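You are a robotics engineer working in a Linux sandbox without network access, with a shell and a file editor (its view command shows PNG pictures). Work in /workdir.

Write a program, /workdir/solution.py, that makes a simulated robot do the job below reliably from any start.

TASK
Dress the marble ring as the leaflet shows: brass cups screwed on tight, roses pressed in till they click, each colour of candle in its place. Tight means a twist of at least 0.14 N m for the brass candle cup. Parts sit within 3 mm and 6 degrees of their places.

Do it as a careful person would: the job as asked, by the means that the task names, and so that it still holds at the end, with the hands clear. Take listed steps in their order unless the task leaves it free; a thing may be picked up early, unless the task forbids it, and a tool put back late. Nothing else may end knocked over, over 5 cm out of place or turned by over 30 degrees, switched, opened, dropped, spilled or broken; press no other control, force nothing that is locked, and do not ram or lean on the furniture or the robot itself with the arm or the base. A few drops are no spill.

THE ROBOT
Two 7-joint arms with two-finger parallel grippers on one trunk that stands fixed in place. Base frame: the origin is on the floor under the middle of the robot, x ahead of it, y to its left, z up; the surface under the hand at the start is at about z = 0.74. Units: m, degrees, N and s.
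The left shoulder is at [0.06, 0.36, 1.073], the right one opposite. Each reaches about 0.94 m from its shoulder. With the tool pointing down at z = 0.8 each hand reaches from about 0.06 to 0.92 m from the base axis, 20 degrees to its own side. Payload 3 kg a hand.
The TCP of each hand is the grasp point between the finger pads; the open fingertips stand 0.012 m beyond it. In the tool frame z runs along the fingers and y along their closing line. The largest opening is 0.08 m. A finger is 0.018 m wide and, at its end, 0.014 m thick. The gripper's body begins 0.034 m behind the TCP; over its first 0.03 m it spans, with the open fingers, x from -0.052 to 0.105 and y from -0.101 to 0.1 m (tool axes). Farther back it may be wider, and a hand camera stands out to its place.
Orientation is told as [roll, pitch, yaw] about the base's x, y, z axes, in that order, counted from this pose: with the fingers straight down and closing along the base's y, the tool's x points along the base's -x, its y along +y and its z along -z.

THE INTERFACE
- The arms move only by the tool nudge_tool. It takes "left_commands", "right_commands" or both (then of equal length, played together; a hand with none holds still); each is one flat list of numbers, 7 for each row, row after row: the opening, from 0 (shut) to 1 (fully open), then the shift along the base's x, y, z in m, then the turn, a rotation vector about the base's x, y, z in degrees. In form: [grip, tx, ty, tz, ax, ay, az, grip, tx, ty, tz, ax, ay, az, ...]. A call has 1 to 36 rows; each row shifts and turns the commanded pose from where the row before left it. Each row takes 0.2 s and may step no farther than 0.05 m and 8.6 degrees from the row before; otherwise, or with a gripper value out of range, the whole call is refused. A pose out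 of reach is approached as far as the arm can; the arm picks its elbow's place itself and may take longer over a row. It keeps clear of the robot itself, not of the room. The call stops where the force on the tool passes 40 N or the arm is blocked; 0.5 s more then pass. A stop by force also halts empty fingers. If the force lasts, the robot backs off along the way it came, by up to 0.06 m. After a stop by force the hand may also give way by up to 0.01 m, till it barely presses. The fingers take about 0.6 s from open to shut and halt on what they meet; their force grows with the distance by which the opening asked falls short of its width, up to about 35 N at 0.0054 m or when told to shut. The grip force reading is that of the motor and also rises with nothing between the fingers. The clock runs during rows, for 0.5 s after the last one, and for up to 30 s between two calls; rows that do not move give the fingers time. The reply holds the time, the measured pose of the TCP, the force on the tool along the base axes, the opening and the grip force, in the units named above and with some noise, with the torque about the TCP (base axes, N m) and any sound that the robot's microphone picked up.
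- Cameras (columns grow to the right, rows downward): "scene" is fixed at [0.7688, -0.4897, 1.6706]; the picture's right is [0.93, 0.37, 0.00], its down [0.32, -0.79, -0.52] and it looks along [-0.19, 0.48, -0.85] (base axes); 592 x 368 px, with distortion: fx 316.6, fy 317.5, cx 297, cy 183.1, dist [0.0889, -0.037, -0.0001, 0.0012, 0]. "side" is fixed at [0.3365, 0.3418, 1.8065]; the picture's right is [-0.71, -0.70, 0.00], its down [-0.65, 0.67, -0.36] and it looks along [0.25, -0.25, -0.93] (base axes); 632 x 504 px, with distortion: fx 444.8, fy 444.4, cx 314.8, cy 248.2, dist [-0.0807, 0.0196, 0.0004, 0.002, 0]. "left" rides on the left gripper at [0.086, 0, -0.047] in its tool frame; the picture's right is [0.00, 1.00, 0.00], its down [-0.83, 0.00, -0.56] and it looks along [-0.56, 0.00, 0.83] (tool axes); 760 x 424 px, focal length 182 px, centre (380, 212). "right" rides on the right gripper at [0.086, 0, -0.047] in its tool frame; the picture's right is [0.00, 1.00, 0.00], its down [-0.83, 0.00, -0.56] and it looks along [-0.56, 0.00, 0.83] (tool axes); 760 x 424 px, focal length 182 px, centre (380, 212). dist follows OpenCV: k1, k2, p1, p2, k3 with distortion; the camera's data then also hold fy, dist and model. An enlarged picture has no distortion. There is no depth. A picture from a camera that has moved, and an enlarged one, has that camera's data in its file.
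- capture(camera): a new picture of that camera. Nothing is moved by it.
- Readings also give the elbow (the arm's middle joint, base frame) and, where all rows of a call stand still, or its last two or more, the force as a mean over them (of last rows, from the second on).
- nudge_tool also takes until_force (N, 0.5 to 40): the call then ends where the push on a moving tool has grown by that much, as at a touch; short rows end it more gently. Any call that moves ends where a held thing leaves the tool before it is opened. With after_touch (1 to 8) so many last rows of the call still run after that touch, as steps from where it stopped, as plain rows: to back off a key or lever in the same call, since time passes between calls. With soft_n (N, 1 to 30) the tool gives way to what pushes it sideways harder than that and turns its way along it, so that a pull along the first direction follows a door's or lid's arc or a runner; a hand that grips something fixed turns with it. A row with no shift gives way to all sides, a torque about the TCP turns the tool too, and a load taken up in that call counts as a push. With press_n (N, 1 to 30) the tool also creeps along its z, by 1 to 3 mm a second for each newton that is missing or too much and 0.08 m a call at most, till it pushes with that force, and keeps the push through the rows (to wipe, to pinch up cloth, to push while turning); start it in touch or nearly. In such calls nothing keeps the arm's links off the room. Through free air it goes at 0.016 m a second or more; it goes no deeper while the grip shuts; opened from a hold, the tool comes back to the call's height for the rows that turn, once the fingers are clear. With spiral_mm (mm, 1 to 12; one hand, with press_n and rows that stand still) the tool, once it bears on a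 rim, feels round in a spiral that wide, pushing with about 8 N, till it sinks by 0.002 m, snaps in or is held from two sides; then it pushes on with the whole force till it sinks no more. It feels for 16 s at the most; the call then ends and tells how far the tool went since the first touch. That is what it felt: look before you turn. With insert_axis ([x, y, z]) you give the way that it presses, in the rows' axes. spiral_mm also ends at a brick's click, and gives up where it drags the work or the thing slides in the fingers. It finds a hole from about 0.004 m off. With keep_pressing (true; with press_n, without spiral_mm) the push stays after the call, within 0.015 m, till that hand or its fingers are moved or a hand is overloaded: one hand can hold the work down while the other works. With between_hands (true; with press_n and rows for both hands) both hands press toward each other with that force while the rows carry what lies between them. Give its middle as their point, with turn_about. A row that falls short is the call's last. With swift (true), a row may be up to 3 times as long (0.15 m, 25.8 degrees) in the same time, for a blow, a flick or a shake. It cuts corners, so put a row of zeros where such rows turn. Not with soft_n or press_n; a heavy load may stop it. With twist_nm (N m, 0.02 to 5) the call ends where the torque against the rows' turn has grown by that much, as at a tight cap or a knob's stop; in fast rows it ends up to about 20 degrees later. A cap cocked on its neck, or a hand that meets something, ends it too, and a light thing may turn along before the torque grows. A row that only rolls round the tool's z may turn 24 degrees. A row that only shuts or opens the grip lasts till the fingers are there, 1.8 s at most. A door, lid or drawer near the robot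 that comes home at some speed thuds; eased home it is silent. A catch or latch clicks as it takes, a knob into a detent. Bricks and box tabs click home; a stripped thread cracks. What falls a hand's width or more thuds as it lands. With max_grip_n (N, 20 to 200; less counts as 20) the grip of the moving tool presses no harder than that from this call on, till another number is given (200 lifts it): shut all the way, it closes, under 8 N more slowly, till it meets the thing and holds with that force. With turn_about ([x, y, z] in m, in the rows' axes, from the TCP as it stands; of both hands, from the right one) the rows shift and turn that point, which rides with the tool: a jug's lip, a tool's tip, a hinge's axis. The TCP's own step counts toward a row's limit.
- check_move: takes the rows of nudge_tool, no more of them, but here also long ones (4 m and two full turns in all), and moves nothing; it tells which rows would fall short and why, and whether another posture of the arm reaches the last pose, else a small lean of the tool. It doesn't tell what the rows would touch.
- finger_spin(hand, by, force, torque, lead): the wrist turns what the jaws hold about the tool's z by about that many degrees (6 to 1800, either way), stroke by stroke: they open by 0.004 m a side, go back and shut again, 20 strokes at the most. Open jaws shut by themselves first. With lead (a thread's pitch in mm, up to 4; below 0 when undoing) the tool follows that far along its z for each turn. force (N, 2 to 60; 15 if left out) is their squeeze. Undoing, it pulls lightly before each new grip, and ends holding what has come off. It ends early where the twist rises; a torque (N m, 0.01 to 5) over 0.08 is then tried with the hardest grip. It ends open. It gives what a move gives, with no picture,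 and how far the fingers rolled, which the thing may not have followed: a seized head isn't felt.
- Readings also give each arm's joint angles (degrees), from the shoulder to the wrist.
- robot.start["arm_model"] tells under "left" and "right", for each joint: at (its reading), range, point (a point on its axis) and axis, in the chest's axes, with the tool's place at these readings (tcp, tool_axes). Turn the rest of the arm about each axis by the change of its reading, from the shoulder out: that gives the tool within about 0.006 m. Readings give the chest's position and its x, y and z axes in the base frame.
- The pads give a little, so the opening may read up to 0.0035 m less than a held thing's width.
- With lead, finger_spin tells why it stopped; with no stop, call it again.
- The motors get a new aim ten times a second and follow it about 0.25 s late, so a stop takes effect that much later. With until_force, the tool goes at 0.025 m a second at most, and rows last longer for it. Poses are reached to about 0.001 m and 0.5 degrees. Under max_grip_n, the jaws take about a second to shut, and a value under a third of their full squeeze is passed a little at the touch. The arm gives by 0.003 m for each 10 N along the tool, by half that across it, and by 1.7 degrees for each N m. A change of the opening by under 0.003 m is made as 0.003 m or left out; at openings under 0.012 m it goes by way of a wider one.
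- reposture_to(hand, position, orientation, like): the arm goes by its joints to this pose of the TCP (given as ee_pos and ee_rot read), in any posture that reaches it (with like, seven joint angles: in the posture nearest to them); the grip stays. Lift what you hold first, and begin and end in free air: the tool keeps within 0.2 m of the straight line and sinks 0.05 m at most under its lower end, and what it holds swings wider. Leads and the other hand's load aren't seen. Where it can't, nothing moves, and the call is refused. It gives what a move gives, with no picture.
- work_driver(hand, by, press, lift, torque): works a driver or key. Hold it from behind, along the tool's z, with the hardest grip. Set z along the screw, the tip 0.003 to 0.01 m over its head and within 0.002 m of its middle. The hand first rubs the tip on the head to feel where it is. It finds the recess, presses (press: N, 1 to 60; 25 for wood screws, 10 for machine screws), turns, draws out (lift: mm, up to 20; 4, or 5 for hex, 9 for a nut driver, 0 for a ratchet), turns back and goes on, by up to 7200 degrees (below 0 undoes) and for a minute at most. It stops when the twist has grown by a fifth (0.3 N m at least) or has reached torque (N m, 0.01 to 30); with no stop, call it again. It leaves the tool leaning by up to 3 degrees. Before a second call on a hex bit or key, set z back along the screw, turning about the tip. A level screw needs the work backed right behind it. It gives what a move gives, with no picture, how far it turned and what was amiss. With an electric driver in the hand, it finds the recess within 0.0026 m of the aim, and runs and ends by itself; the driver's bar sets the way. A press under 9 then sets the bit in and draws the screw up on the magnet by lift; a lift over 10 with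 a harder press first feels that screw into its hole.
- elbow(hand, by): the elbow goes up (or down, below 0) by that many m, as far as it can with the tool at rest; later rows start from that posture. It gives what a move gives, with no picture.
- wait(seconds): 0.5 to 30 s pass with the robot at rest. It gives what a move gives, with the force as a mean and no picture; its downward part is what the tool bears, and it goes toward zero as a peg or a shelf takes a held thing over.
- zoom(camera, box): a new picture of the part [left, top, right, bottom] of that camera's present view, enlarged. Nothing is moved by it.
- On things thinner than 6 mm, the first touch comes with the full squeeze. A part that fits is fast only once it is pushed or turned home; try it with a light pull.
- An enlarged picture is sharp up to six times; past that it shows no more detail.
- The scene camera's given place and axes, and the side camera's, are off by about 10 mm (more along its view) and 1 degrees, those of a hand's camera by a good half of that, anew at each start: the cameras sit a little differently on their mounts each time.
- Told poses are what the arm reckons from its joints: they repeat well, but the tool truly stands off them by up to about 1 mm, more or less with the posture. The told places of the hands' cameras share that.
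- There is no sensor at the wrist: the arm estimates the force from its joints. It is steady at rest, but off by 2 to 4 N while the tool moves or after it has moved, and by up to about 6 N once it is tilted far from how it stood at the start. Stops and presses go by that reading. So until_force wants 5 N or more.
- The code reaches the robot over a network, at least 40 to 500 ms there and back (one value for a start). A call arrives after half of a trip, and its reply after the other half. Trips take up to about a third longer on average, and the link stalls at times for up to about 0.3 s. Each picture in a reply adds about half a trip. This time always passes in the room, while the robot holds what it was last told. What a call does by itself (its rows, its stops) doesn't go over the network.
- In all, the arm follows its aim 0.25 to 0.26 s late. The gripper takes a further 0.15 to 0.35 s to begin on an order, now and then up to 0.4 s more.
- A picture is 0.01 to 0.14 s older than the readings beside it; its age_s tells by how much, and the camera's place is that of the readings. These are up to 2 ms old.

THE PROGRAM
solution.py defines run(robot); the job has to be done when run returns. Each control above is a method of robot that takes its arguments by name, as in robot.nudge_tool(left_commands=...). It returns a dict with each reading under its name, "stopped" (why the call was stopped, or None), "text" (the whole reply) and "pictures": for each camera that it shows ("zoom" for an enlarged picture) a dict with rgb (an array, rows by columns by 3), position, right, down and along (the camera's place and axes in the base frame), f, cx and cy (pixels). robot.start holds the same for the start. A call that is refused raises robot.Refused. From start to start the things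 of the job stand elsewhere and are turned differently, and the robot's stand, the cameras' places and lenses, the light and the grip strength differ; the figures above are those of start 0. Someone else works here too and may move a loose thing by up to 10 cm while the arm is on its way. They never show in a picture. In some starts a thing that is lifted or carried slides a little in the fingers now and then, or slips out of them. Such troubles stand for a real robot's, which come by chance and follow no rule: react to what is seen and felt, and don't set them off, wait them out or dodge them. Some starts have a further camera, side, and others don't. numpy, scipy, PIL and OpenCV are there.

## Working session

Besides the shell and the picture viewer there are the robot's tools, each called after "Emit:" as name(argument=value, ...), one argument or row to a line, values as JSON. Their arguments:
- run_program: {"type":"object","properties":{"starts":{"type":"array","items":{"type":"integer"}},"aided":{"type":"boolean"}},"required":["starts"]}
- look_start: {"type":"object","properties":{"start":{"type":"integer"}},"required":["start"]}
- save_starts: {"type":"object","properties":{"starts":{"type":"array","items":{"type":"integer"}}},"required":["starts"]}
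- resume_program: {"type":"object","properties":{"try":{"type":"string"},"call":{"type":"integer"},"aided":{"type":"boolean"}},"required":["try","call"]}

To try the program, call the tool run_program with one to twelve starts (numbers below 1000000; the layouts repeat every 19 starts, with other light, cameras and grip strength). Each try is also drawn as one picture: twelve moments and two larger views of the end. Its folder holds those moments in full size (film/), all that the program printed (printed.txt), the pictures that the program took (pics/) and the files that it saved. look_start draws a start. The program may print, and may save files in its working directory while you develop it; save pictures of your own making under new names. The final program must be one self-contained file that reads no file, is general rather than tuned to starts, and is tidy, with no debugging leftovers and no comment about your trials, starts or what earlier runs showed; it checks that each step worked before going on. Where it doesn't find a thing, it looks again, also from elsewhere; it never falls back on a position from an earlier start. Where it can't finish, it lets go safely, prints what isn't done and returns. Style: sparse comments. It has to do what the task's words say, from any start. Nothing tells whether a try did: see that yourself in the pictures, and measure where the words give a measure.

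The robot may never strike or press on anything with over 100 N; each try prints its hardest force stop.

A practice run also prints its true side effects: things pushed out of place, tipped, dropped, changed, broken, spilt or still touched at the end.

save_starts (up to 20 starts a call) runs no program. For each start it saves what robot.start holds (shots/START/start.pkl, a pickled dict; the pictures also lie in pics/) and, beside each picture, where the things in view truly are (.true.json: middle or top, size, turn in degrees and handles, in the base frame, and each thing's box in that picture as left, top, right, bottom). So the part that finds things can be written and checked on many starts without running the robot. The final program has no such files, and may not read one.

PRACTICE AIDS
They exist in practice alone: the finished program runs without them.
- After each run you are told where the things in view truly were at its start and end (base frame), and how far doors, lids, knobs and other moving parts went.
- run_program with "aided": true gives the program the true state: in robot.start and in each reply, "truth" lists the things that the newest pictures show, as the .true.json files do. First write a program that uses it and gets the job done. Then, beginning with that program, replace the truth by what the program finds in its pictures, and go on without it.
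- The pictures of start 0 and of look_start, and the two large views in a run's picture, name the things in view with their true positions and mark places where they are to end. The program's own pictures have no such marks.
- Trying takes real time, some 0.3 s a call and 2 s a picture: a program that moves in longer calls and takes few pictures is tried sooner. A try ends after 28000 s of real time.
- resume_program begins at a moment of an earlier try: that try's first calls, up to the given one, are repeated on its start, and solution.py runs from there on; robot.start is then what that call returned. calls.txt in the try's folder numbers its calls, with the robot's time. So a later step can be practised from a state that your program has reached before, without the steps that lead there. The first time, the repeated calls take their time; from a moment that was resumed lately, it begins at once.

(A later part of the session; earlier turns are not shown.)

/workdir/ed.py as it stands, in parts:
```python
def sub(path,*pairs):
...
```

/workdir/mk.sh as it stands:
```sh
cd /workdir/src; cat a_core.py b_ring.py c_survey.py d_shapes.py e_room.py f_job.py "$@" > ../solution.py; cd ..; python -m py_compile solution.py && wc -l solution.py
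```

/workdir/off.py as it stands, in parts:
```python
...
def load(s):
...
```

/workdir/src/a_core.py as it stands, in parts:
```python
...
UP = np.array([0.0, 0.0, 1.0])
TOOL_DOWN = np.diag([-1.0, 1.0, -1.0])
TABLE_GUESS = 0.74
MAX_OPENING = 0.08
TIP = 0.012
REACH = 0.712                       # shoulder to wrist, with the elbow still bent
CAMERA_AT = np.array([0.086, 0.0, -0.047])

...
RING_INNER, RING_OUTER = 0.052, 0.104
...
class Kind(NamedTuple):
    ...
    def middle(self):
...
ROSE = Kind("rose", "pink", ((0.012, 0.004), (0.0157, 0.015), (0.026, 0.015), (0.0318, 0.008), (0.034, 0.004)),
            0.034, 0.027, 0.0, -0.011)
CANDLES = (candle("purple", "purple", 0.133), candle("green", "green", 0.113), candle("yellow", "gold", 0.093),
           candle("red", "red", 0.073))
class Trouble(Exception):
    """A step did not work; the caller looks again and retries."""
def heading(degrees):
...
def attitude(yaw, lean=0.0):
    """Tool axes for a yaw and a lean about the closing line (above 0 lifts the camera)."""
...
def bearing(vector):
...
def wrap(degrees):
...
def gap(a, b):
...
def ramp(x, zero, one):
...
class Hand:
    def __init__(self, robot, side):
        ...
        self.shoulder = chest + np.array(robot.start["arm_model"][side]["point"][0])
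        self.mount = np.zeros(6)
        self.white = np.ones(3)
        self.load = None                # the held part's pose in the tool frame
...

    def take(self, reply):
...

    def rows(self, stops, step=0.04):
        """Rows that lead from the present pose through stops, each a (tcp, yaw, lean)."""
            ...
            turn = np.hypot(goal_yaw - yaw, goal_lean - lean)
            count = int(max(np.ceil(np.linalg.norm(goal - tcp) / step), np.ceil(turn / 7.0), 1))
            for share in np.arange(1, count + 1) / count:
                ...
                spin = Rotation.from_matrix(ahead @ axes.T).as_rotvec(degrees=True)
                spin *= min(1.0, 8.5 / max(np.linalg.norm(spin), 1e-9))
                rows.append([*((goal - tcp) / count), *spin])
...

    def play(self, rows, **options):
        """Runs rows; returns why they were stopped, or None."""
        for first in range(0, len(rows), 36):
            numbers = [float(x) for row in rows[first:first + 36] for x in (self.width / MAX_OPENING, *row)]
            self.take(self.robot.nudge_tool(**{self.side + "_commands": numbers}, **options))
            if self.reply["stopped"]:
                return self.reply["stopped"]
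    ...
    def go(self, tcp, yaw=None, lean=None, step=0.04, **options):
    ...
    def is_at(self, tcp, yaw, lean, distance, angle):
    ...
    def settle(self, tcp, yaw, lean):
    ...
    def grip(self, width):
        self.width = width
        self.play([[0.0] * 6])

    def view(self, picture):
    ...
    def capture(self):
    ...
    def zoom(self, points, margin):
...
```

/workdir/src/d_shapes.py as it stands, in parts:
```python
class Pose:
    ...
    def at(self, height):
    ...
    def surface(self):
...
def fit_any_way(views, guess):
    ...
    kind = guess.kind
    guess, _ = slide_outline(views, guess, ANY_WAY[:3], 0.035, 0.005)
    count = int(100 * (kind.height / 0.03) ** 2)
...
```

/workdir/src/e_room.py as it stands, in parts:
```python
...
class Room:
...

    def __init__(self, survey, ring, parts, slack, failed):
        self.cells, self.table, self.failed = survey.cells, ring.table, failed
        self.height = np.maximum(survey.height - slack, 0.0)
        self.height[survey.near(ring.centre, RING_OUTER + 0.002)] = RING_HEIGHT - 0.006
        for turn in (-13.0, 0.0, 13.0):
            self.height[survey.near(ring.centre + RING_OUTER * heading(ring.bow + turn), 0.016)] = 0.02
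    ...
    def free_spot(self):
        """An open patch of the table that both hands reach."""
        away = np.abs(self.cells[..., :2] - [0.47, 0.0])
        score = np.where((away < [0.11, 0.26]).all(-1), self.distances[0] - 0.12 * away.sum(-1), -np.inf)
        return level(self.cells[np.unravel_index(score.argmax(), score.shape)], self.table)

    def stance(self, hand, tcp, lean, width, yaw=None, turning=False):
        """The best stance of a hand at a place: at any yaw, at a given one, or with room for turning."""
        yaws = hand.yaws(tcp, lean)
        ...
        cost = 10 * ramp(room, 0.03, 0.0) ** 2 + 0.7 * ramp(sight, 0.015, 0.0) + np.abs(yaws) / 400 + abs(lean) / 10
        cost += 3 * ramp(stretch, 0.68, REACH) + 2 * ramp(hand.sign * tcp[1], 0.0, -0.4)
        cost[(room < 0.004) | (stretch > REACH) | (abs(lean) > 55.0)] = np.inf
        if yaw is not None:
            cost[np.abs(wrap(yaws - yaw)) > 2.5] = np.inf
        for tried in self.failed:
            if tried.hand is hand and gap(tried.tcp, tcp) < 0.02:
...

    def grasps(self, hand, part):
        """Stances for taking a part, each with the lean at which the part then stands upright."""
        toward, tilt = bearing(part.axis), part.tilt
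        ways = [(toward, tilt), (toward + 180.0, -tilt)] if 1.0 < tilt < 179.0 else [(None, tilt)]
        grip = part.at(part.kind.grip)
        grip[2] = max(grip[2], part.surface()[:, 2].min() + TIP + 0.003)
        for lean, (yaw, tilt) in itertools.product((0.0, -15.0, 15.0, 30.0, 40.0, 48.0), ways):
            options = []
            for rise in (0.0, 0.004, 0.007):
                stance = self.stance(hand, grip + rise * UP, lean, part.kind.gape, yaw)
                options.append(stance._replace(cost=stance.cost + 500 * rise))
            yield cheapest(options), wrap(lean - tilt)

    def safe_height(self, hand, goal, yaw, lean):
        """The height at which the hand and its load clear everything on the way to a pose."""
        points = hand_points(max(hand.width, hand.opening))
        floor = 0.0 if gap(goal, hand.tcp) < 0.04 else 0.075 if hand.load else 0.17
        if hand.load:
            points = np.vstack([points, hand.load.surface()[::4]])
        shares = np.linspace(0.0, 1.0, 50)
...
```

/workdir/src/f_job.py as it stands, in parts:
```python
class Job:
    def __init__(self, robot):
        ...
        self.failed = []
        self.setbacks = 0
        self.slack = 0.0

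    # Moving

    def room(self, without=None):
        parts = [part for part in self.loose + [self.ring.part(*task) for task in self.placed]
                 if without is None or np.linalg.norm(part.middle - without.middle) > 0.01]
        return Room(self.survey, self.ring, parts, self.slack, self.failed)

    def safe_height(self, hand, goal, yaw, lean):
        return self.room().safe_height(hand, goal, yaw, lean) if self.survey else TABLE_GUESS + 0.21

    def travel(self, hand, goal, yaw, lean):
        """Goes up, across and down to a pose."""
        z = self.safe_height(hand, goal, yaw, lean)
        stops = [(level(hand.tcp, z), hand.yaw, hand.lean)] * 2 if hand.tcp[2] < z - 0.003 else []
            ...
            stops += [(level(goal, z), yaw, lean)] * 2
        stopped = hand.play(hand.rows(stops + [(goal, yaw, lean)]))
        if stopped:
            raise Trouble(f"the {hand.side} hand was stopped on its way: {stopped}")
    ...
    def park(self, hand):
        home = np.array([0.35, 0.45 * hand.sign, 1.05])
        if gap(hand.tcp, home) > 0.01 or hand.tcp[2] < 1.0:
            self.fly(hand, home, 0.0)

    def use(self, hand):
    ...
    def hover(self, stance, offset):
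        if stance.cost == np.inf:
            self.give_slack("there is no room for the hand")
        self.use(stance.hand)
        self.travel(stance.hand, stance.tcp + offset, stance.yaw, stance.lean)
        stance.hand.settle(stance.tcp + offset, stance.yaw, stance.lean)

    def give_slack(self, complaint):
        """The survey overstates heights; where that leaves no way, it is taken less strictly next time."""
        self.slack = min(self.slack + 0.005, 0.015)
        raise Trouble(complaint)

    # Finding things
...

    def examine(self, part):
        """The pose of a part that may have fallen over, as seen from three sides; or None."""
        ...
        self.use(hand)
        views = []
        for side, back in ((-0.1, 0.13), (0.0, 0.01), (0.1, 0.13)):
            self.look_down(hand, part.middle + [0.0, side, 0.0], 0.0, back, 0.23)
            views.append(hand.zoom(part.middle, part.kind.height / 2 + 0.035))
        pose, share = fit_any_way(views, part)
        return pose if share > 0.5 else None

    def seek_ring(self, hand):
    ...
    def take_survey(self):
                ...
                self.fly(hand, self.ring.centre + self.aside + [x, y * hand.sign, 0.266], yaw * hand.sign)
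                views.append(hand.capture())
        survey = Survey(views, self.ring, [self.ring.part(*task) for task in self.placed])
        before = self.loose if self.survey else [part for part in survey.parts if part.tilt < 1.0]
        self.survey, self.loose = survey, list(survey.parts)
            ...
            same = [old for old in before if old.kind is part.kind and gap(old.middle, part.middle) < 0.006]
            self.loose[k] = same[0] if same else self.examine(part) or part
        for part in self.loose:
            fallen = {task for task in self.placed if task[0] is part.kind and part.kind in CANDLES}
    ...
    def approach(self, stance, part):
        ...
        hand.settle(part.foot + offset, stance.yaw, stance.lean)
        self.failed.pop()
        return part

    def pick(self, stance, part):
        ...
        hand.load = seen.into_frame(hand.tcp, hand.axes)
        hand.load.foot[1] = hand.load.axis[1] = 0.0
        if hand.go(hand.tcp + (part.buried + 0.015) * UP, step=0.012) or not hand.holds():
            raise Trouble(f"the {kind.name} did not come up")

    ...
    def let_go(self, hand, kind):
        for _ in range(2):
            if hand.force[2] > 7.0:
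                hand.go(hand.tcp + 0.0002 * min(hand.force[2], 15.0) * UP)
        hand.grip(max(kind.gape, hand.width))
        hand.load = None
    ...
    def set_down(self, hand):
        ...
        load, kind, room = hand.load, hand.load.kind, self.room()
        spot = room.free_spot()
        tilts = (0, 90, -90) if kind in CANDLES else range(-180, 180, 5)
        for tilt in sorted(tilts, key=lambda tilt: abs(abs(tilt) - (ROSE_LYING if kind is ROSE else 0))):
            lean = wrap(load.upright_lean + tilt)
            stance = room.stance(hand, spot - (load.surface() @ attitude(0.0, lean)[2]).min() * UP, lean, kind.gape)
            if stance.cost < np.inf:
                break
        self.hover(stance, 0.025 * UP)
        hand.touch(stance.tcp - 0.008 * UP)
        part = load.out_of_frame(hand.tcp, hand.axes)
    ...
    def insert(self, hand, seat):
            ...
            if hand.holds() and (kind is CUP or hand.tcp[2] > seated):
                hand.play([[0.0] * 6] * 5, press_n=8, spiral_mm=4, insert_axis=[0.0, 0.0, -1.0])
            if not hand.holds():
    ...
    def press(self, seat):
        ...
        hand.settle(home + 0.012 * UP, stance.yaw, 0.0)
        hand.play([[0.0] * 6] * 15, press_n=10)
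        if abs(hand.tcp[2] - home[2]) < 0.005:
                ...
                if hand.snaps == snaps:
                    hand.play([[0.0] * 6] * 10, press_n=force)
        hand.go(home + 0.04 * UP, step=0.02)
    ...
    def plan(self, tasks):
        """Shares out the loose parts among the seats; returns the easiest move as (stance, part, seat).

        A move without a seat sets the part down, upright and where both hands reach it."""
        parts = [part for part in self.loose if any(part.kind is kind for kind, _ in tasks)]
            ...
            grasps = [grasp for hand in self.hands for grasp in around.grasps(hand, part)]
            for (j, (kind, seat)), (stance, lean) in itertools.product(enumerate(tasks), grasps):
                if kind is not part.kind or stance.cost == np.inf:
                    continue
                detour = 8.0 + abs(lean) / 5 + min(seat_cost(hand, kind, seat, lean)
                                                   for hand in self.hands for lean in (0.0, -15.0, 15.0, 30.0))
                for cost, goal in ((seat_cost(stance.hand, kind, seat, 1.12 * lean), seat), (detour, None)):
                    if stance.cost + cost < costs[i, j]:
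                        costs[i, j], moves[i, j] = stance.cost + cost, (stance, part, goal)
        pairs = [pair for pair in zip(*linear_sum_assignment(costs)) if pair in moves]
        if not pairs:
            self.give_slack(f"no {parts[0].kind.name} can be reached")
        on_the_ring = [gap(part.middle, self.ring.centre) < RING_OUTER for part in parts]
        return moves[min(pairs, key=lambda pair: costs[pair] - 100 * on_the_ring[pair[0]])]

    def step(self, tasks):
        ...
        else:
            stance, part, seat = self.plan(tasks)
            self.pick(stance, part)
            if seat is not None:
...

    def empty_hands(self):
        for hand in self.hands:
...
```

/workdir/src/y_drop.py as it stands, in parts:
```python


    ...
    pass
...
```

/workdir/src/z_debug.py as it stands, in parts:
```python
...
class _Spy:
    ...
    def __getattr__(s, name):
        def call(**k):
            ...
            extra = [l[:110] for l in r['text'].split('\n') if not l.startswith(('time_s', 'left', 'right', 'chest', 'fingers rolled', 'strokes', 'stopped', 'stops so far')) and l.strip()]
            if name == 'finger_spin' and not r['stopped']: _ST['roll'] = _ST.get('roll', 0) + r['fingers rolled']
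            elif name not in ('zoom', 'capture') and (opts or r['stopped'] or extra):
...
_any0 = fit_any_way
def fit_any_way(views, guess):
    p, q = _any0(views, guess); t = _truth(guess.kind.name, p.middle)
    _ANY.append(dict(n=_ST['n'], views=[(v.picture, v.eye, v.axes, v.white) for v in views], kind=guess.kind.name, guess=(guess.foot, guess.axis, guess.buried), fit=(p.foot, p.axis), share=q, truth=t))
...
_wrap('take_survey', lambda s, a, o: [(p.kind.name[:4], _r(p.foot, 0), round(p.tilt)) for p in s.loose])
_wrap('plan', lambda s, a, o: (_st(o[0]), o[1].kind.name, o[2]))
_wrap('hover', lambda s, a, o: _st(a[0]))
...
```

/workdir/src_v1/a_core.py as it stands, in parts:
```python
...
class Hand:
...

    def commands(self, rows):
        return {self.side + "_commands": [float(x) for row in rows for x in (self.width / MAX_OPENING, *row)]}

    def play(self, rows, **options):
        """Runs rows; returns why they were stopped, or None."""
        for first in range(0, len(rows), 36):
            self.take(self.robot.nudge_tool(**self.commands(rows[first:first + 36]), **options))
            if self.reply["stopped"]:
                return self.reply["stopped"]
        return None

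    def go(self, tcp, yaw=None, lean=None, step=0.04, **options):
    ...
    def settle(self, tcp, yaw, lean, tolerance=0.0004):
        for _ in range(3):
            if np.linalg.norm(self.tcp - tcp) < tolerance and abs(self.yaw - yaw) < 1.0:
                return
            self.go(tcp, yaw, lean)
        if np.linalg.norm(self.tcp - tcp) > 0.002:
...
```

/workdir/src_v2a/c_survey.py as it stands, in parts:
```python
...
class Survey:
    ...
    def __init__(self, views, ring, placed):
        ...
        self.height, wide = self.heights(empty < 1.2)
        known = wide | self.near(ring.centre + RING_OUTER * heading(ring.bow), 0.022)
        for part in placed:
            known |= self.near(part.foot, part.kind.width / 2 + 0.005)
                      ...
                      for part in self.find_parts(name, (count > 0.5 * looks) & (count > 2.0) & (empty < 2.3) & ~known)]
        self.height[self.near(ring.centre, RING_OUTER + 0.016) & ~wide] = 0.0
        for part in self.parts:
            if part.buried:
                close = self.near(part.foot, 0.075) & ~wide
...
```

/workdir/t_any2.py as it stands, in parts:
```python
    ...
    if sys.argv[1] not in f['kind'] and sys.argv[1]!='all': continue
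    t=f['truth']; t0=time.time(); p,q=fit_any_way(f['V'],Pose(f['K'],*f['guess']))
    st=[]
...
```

```bash
cd /workdir; python - <<'E'
exec(open('ed.py').read())
sub('a_core',("""    def rows(self, stops, step=0.04):""","""    def rows(self, stops, step=0.04, swing=7.0):"""),
("np.ceil(turn / 7.0), 1))","np.ceil(turn / swing), 1))"),
("spin *= min(1.0, 8.5 / max(","spin *= min(1.0, 1.2 * swing / max("),
("""    def play(self, rows, **options):
        \"\"\"Runs rows; returns why they were stopped, or None.\"\"\"
        for first in range(0, len(rows), 36):
            numbers = [float(x) for row in rows[first:first + 36] for x in (self.width / MAX_OPENING, *row)]
            self.take(self.robot.nudge_tool(**{self.side + "_commands": numbers}, **options))
""","""    def commands(self, rows):
        return {self.side + "_commands": [float(x) for row in rows for x in (self.width / MAX_OPENING, *row)]}

    def reaches(self, stops):
        return "fall short" not in self.robot.check_move(**self.commands(self.rows(stops, 0.2, 25.0)))["text"]

    def play(self, rows, **options):
        \"\"\"Runs rows; returns why they were stopped, or None.\"\"\"
        for first in range(0, len(rows), 36):
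            self.take(self.robot.nudge_tool(**self.commands(rows[first:first + 36]), **options))
"""),
("""        for _ in range(2):
            if not self.is_at(tcp, yaw, lean, 0.0006, 1.0):
                self.go(tcp, yaw, lean)
""","""        for _ in range(3):
            if not self.is_at(tcp, yaw, lean, 0.0006, 1.0):
                self.play(self.rows([(tcp, yaw, lean)], 0.02) + [STILL])
"""),
("""        self.play([[0.0] * 6])
""","""        self.play([STILL])

    def straighten(self, tcp):
        \"\"\"Goes to a place in the posture that the arm began with.\"\"\"
        self.take(self.robot.reposture_to(hand=self.side, position=tcp.tolist(), orientation=[0.0, 0.0, 0.0],
                                          like=self.robot.start[self.side + "_joint angles"]))
"""),
("TABLE_GUESS = 0.74\n","STILL = [0.0] * 6\nTABLE_GUESS = 0.74\n"),
("""        self.mount = np.zeros(6)
""","""        self.home = np.array([0.42, 0.6 * self.sign, 1.06])
        self.mount = np.zeros(6)
"""))
sub('c_survey',("""        self.height[self.near(ring.centre, RING_OUTER + 0.016) & ~wide] = 0.0
""","""        self.height[self.near(ring.centre, RING_OUTER + 0.016) & ~wide] = 0.0
        self.height[np.logical_and.accumulate(wide) & (x < ring.centre[0] - 0.1)] = 0.002       # off the near edge
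"""),
("""        known = wide | self.near(ring.centre + RING_OUTER * heading(ring.bow), 0.022)
""","""        known = wide | self.near(ring.centre + RING_OUTER * heading(ring.bow), 0.022) | ~self.near(ring.centre, 0.66)
"""))
sub('d_shapes',("def fit_any_way(views, guess):","def fit_any_way(views, guess, search):"),
("slide_outline(views, guess, ANY_WAY[:3], 0.035, 0.005)","slide_outline(views, guess, ANY_WAY[:3], search, 0.005)"))
sub('e_room',("""    def __init__(self, survey, ring, parts, slack, failed):
        self.cells, self.table, self.failed = survey.cells, ring.table, failed
        self.height = np.maximum(survey.height - slack, 0.0)
""","""    def __init__(self, survey, ring, parts, slack, failed):
        self.cells, self.table, self.failed = survey.cells, ring.table, failed
        self.height = ndimage.grey_erosion(survey.height, max(2 * slack - 1, 1))
        self.height = np.maximum(self.height - 0.005 * slack, np.minimum(self.height, 0.002))
"""),
("""        away = np.abs(self.cells[..., :2] - [0.47, 0.0])
        score = np.where((away < [0.11, 0.26]).all(-1),""","""        away = np.abs(self.cells[..., :2] - [0.5, 0.0])
        score = np.where((away < [0.09, 0.26]).all(-1),"""),
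("""    def stance(self, hand, tcp, lean, width, yaw=None, turning=False):
        \"\"\"The best stance of a hand at a place: at any yaw, at a given one, or with room for turning.\"\"\"""",
"""    def stance(self, hand, tcp, lean, width, yaw=None, within=2.5, turning=False):
        \"\"\"The best stance of a hand at a place: at any yaw, near a given one, or with room for turning.\"\"\""""),
("""        cost += 3 * ramp(stretch, 0.68, REACH) + 2 * ramp(hand.sign * tcp[1], 0.0, -0.4)
        cost[(room < 0.004) | (stretch > REACH) | (abs(lean) > 55.0)] = np.inf
        if yaw is not None:
            cost[np.abs(wrap(yaws - yaw)) > 2.5] = np.inf
""","""        cost += 3 * ramp(stretch, 0.68, REACH) + 3 * ramp(stretch, 0.33, 0.27) + 2 * ramp(hand.sign * tcp[1], 0.0, -0.4)
        cost[(room < 0.004) | (stretch > REACH) | (stretch < 0.27) | (abs(lean) > 55.0)] = np.inf
        if yaw is not None:
            skew = np.abs(wrap(yaws - yaw))
            cost += np.where(skew > within, np.inf, skew / 15)
"""))
s=open('src/e_room.py').read()
a=s.index('    def grasps'); b=s.index('    def safe_height')
s=s[:a]+'''    def grasps(self, hand, part):
        """Stances for taking a part, with the lean at which it then stands upright, and whether the grip is proper.

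        In a tight place a fallen part may be taken askew, and a fallen candle anywhere along its length."""
        kind, toward, tilt = part.kind, bearing(part.axis), part.tilt
        ways, grips = [(None, tilt)], [(kind.grip, 2.5)]
        if 1.0 < tilt < 179.0:
            ways = [(toward, tilt), (toward + 180.0, -tilt)]
            grips += [(share * kind.height, 2.5) for share in (0.55, 0.3)] if kind in CANDLES else [(kind.middle, 40.0)]
        for (height, within), (yaw, tilt), lean in itertools.product(grips, ways, LEANS):
            tcp = part.at(height)
            tcp[2] = max(tcp[2], part.surface()[:, 2].min() + TIP + 0.003)
            options = []
            for rise in (0.0, 0.004, 0.007):
                stance = self.stance(hand, tcp + rise * UP, lean, kind.gape, yaw, within)
                options.append(stance._replace(cost=stance.cost + 500 * rise))
            yield cheapest(options), wrap(lean - tilt), height == kind.grip

'''+s[b:]
open('src/e_room.py','w').write(s)
sub('a_core',("CAMERA_AT =","LEANS = (0.0, -15.0, 15.0, 30.0, 40.0, 48.0)\nCAMERA_AT ="))
sub('f_job',("""        self.setbacks = 0
        self.slack = 0.0
""","""        self.views = []
        self.setbacks = self.detours = self.slack = 0
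"""),
("""    def room(self, without=None):""","""    def room(self, without=None, strict=False):"""),
("return Room(self.survey, self.ring, parts, self.slack, self.failed)","return Room(self.survey, self.ring, parts, 0 if strict else self.slack, self.failed)"),
("return self.room().safe_height(hand, goal, yaw, lean) if","return self.room(strict=True).safe_height(hand, goal, yaw, lean) if"),
("""    def travel(self, hand, goal, yaw, lean):
        \"\"\"Goes up, across and down to a pose.\"\"\"
""","""    def route(self, hand, goal, yaw, lean):
        \"\"\"The stops on the way up, across and down to a pose.\"\"\"
"""),
("""        stopped = hand.play(hand.rows(stops + [(goal, yaw, lean)]))
""","""        return stops + [(goal, yaw, lean)]

    def travel(self, hand, goal, yaw, lean):
        stopped = hand.play(hand.rows(self.route(hand, goal, yaw, lean)))
"""),
("""        home = np.array([0.35, 0.45 * hand.sign, 1.05])
        if gap(hand.tcp, home) > 0.01 or hand.tcp[2] < 1.0:
            self.fly(hand, home, 0.0)
""","""        if np.linalg.norm(hand.tcp - hand.home) > 0.03:
            self.fly(hand, hand.home, 0.0)
"""),
("""        if stance.cost == np.inf:
            self.give_slack("there is no room for the hand")
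        self.use(stance.hand)
        self.travel(stance.hand, stance.tcp + offset, stance.yaw, stance.lean)
        stance.hand.settle(stance.tcp + offset, stance.yaw, stance.lean)
""","""        \"\"\"Brings a hand to a place over a stance, once it is sure that the arm can go all the way.\"\"\"
        if stance.cost == np.inf:
            self.give_slack()
            raise Trouble("there is no room for the hand")
        hand, pose = stance.hand, (stance.tcp + offset, stance.yaw, stance.lean)
        self.use(hand)
        for afresh in (False, True):
            if afresh:
                self.park(hand)
                hand.straighten(hand.home)
            if hand.reaches(self.route(hand, *pose) + [(stance.tcp, stance.yaw, stance.lean)]):
                self.travel(hand, *pose)
                return hand.settle(*pose)
        raise Trouble(f"the {hand.side} arm cannot get there")
"""),
("""    def give_slack(self, complaint):
        \"\"\"The survey overstates heights; where that leaves no way, it is taken less strictly next time.\"\"\"
        self.slack = min(self.slack + 0.005, 0.015)
        raise Trouble(complaint)
""","""    def give_slack(self):
        \"\"\"The survey overstates sizes; where that leaves no way, it is taken less strictly.\"\"\"
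        self.slack = min(self.slack + 1, 4)
"""),
("""    def examine(self, part):""","""    def examine(self, part, search):"""),
("""            views.append(hand.zoom(part.middle, part.kind.height / 2 + 0.035))
        pose, share = fit_any_way(views, part)
""","""            views.append(hand.zoom(part.middle, part.kind.height / 2 + 0.035))
            self.views.append(hand.capture())
        pose, share = fit_any_way(views, part, search)
"""),
("""        views = []
        for hand in self.hands:
            self.use(hand)
            hand.width = MAX_OPENING""","""        self.views = []
        for hand in self.hands:
            self.use(hand)
            hand.width = MAX_OPENING"""),
("""                views.append(hand.capture())
        survey = Survey(views, self.ring, [self.ring.part(*task) for task in self.placed])
""","""                self.views.append(hand.capture())
        seated, count = [self.ring.part(*task) for task in self.placed], len(self.views)
        survey = Survey(self.views, self.ring, seated)
"""),
("""self.examine(part) or part
""","""self.examine(part, 0.005) or part
        if len(self.views) > count:
            self.survey = Survey(self.views, self.ring, seated)
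"""),
("""        hand.load.foot[1] = hand.load.axis[1] = 0.0
""","""        hand.load.foot[1] = hand.load.axis[1] = 0.0
        hand.load.axis /= np.linalg.norm(hand.load.axis)
"""),
("""            stance = room.stance(hand, spot - (load.surface() @ attitude(0.0, lean)[2]).min() * UP, lean, kind.gape)
            if stance.cost < np.inf:
                break
        self.hover(stance, 0.025 * UP)
""","""            tcp = spot - (load.surface() @ attitude(0.0, lean)[2]).min() * UP
            stance = room.stance(hand, tcp, lean, kind.gape, handy + 180.0 * (tilt < 0) if tilt else None, 180.0)
            if stance.cost < np.inf:
                break
        self.failed.append(stance)
        self.hover(stance, 0.025 * UP)
        self.failed.pop()
"""),
("""        spot = room.free_spot()
""","""        spot = room.free_spot()
        handy = cheapest(room.stance(each, spot + 0.02 * UP, LEANS[-1], kind.gape) for each in self.hands).yaw
"""),
("hand.play([[0.0] * 6] * 5,","hand.play([STILL] * 5,"),("hand.play([[0.0] * 6] * 15,","hand.play([STILL] * 15,"),("hand.play([[0.0] * 6] * 10,","hand.play([STILL] * 10,"),
("""                self.failed.pop()
                if kind is ROSE and""","""                self.failed.pop()
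                self.detours = self.slack = 0
                if kind is ROSE and"""),
("""returns the easiest move as (stance, part, seat).

        A move without a seat sets the part down, upright and where both hands reach it.\"\"\"""","""returns the easiest move as (stance, part, seat), or None.

        A move without a seat sets the part down where it is easier to take.\"\"\""""),
("(stance, lean) in itertools.product(enumerate(tasks), grasps):","(stance, lean, proper) in itertools.product(enumerate(tasks), grasps):"),
("""                detour = 8.0 + abs(lean) / 5 + min(seat_cost(hand, kind, seat, lean)
                                                   for hand in self.hands for lean in (0.0, -15.0, 15.0, 30.0))
                for cost, goal in ((seat_cost(stance.hand, kind, seat, 1.12 * lean), seat), (detour, None)):
""","""                direct = seat_cost(stance.hand, kind, seat, 1.12 * lean) if proper else np.inf
                detour = min(seat_cost(hand, kind, seat, lean) for hand in self.hands for lean in LEANS[:4])
                detour += 8.0 + 5.0 * self.detours + (abs(lean) / 5 if proper else 25.0 + abs(stance.lean) / 5)
                for cost, goal in ((direct, seat), (detour, None)):
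"""),
("""        if not pairs:
            self.give_slack(f"no {parts[0].kind.name} can be reached")
        on_the_ring = [gap(part.middle, self.ring.centre) < RING_OUTER for part in parts]
        return moves[min(pairs, key=lambda pair: costs[pair] - 100 * on_the_ring[pair[0]])]
""","""        on_the_ring = [gap(part.middle, self.ring.centre) < RING_OUTER + 0.01 for part in parts]
        return moves[min(pairs, key=lambda pair: costs[pair] - 100 * on_the_ring[pair[0]])] if pairs else None

    def fetch(self, tasks):
        for _ in range(5):
            if move := self.plan(tasks):
                break
            self.give_slack()
        else:
            raise Trouble(f"no {tasks[0][0].name} can be reached")
        stance, part, seat = move
        self.pick(stance, part)
        if seat is not None:
            try:
                return self.insert(stance.hand, seat)
            finally:
                self.placed.add((part.kind, seat))      # a part that slipped out may be in its seat, too
        self.detours += 1
        seen = self.examine(self.set_down(stance.hand), 0.035)
        if seen is None:
            raise Trouble(f"the {part.kind.name} did not stay where it was put")
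        self.loose.append(seen)
"""))
s=open('src/f_job.py').read()
a=s.index("            stance, part, seat = self.plan(tasks)\n"); b=s.index("    def empty_hands")
s=s[:a]+"            self.fetch(tasks)\n\n"+s[b:]
open('src/f_job.py','w').write(s)
s=open('src/z_debug.py').read()
s=s.replace("def fit_any_way(views, guess):\n    p, q = _any0(views, guess)","def fit_any_way(views, guess, search):\n    p, q = _any0(views, guess, search)")
s=s.replace("lambda s, a, o: (_st(o[0]), o[1].kind.name, o[2]))","lambda s, a, o: o and (_st(o[0]), o[1].kind.name, o[2], 'slack %d' % s.slack))")
s=s.replace("            if name == 'finger_spin' and","            if name == 'check_move':\n                if 'short' in r['text']: _log('NOTE check', r['text'][:150])\n            elif name == 'finger_spin' and")
s=s.replace("if name == 'check_move':\n                if 'short'","if name == 'check_move':\n                if 'short'")
open('src/z_debug.py','w').write(s)
s=open('t_any2.py').read().replace("Pose(f['K'],*f['guess']))","Pose(f['K'],*f['guess']),0.005)"); open('t_any2.py','w').write(s)
E
sh mk.sh y_drop.py z_debug.py; cat t_st.py
```

```text
1526 solution.py
exec(open("off.py").read()); exec(source("a_core","b_ring","c_survey","d_shapes","e_room","f_job"))
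class R: pass
def job(s):
    V,ring=load(s); r=R(); r.start=pickle.load(open(f'shots/{s}/start.pkl','rb'))
    j=Job(r); j.ring=ring; j.survey=Survey(V['survey'],ring,[]); j.loose=list(j.survey.parts); j.stages.append(list(zip(CANDLES,STUDS))); return j
if __name__=='__main__':
  for s in map(int,sys.argv[1:]):
    j=job(s); rm=j.room(); H=rm.height; im=cv2.applyColorMap(np.uint8(np.clip(H/0.15,0,1)*255),cv2.COLORMAP_TURBO)[::-1,::-1]
    cv2.imwrite(f'v/h{s}.png',cv2.resize(im,None,fx=2,fy=2,interpolation=cv2.INTER_NEAREST))
    out=[]; t=time.time()
    while j.next_tasks():
        try: st,p,seat=j.plan(j.next_tasks())
        except Trouble as e:
            out.append(str(e))
            if j.slack>=0.015: break
            continue
        out.append('%s:%s%.0f/y%d/l%d/r%d>%s'%(p.kind.name[:3],st.hand.side[0],st.cost,st.yaw,st.lean,round(1000*(st.tcp-p.at(p.kind.grip))[2]),seat)); j.loose.remove(p)
        if seat is None: j.loose.append(Pose(p.kind,j.room().free_spot()))
        else: j.placed.add((p.kind,seat)); j.done.add((p.kind,seat))
    print(s,'%.0fs'%(time.time()-t),rm.free_spot().round(2),' '.join(out))
```

```bash
cd /workdir; cat > t_stuck.py <<'E'
exec(open('t_map.py').read().split("if __name__")[0])
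for d in sys.argv[1:]:
    j=job(d,-1); f=pickle.load(open(f'runs/{d}/sur.pkl','rb'))[-1]
    for n,p,b in f['placed']:
        seat=min(range(8),key=lambda k:gap(j.ring.seat(k),p)); j.placed.add((KK[n],seat)); j.done.add((KK[n],seat))
    for a in pickle.load(open(f'runs/{d}/any.pkl','rb')):
        p=Pose(KK[a['kind']],*a['fit'])
        for k,q in enumerate(j.loose):
            if q.kind is p.kind and gap(q.middle,p.middle)<0.012: j.loose[k]=p
    print(d,[(p.kind.name,p.middle.round(3).tolist(),round(p.tilt)) for p in j.loose if any(p.kind is k for k,_ in j.next_tasks())])
    for j.slack in range(5):
        t=time.time(); m=j.plan(j.next_tasks())
        print('  slack',j.slack,m and (m[1].kind.name,m[0].hand.side,round(m[0].cost,1),m[0].tcp.round(3),round(m[0].yaw),m[0].lean,m[2]),'%.1fs'%(time.time()-t))
        if m: break
    print('  spot',j.room().free_spot())
E
python t_stuck.py 020_start0 020_start1 020_start3 020_start5 020_start6 020_start7
```

```text
020_start0 [('rose', [0.654, 0.133, 0.777], 85)]
  slack 0 ('rose', 'left', np.float64(7.9), array([0.654, 0.133, 0.777]), 9, 0.0, None) 0.3s
  spot [0.44   0.072  0.7398]
020_start1 [('rose', [0.407, 0.238, 0.755], 91), ('rose', [0.533, 0.345, 0.763], 0), ('rose', [0.655, 0.463, 0.763], 0), ('rose', [0.736, 0.312, 0.763], 0)]
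  slack 0 ('rose', 'left', np.float64(0.0), array([0.736, 0.312, 0.767]), -19, 0.0, 6) 0.6s
  spot [ 0.412  -0.088   0.7399]
020_start3 [('rose', [0.867, 0.324, 0.753], 91)]
  slack 0 None 0.2s
  slack 1 None 0.2s
  slack 2 ('rose', 'left', np.float64(11.8), array([0.867, 0.324, 0.757]), 2, -15.0, None) 0.2s
  spot [0.47600001 0.2        0.7399    ]
020_start5 [('purple candle', [0.634, -0.054, 0.75], 89)]
  slack 0 None 0.3s
  slack 1 None 0.3s
  slack 2 ('purple candle', 'right', np.float64(8.7), array([ 0.639, -0.044,  0.76 ]), 64, 0.0, None) 0.3s
  spot [ 0.46799999 -0.116       0.74      ]
020_start6 [('cup', [0.76, 0.062, 0.754], 0)]
  slack 0 None 0.1s
  slack 1 None 0.1s
  slack 2 None 0.1s
  slack 3 ('cup', 'left', np.float64(6.3), array([0.76 , 0.062, 0.759]), -3, -15.0, 5) 0.1s
  spot [0.412  0.228  0.7403]
020_start7 [('purple candle', [0.491, -0.197, 0.749], 90)]
  slack 0 ('purple candle', 'left', np.float64(8.4), array([ 0.453, -0.221,  0.758]), -146, 48.0, 1) 0.4s
  spot [0.47600001 0.152      0.74      ]
```

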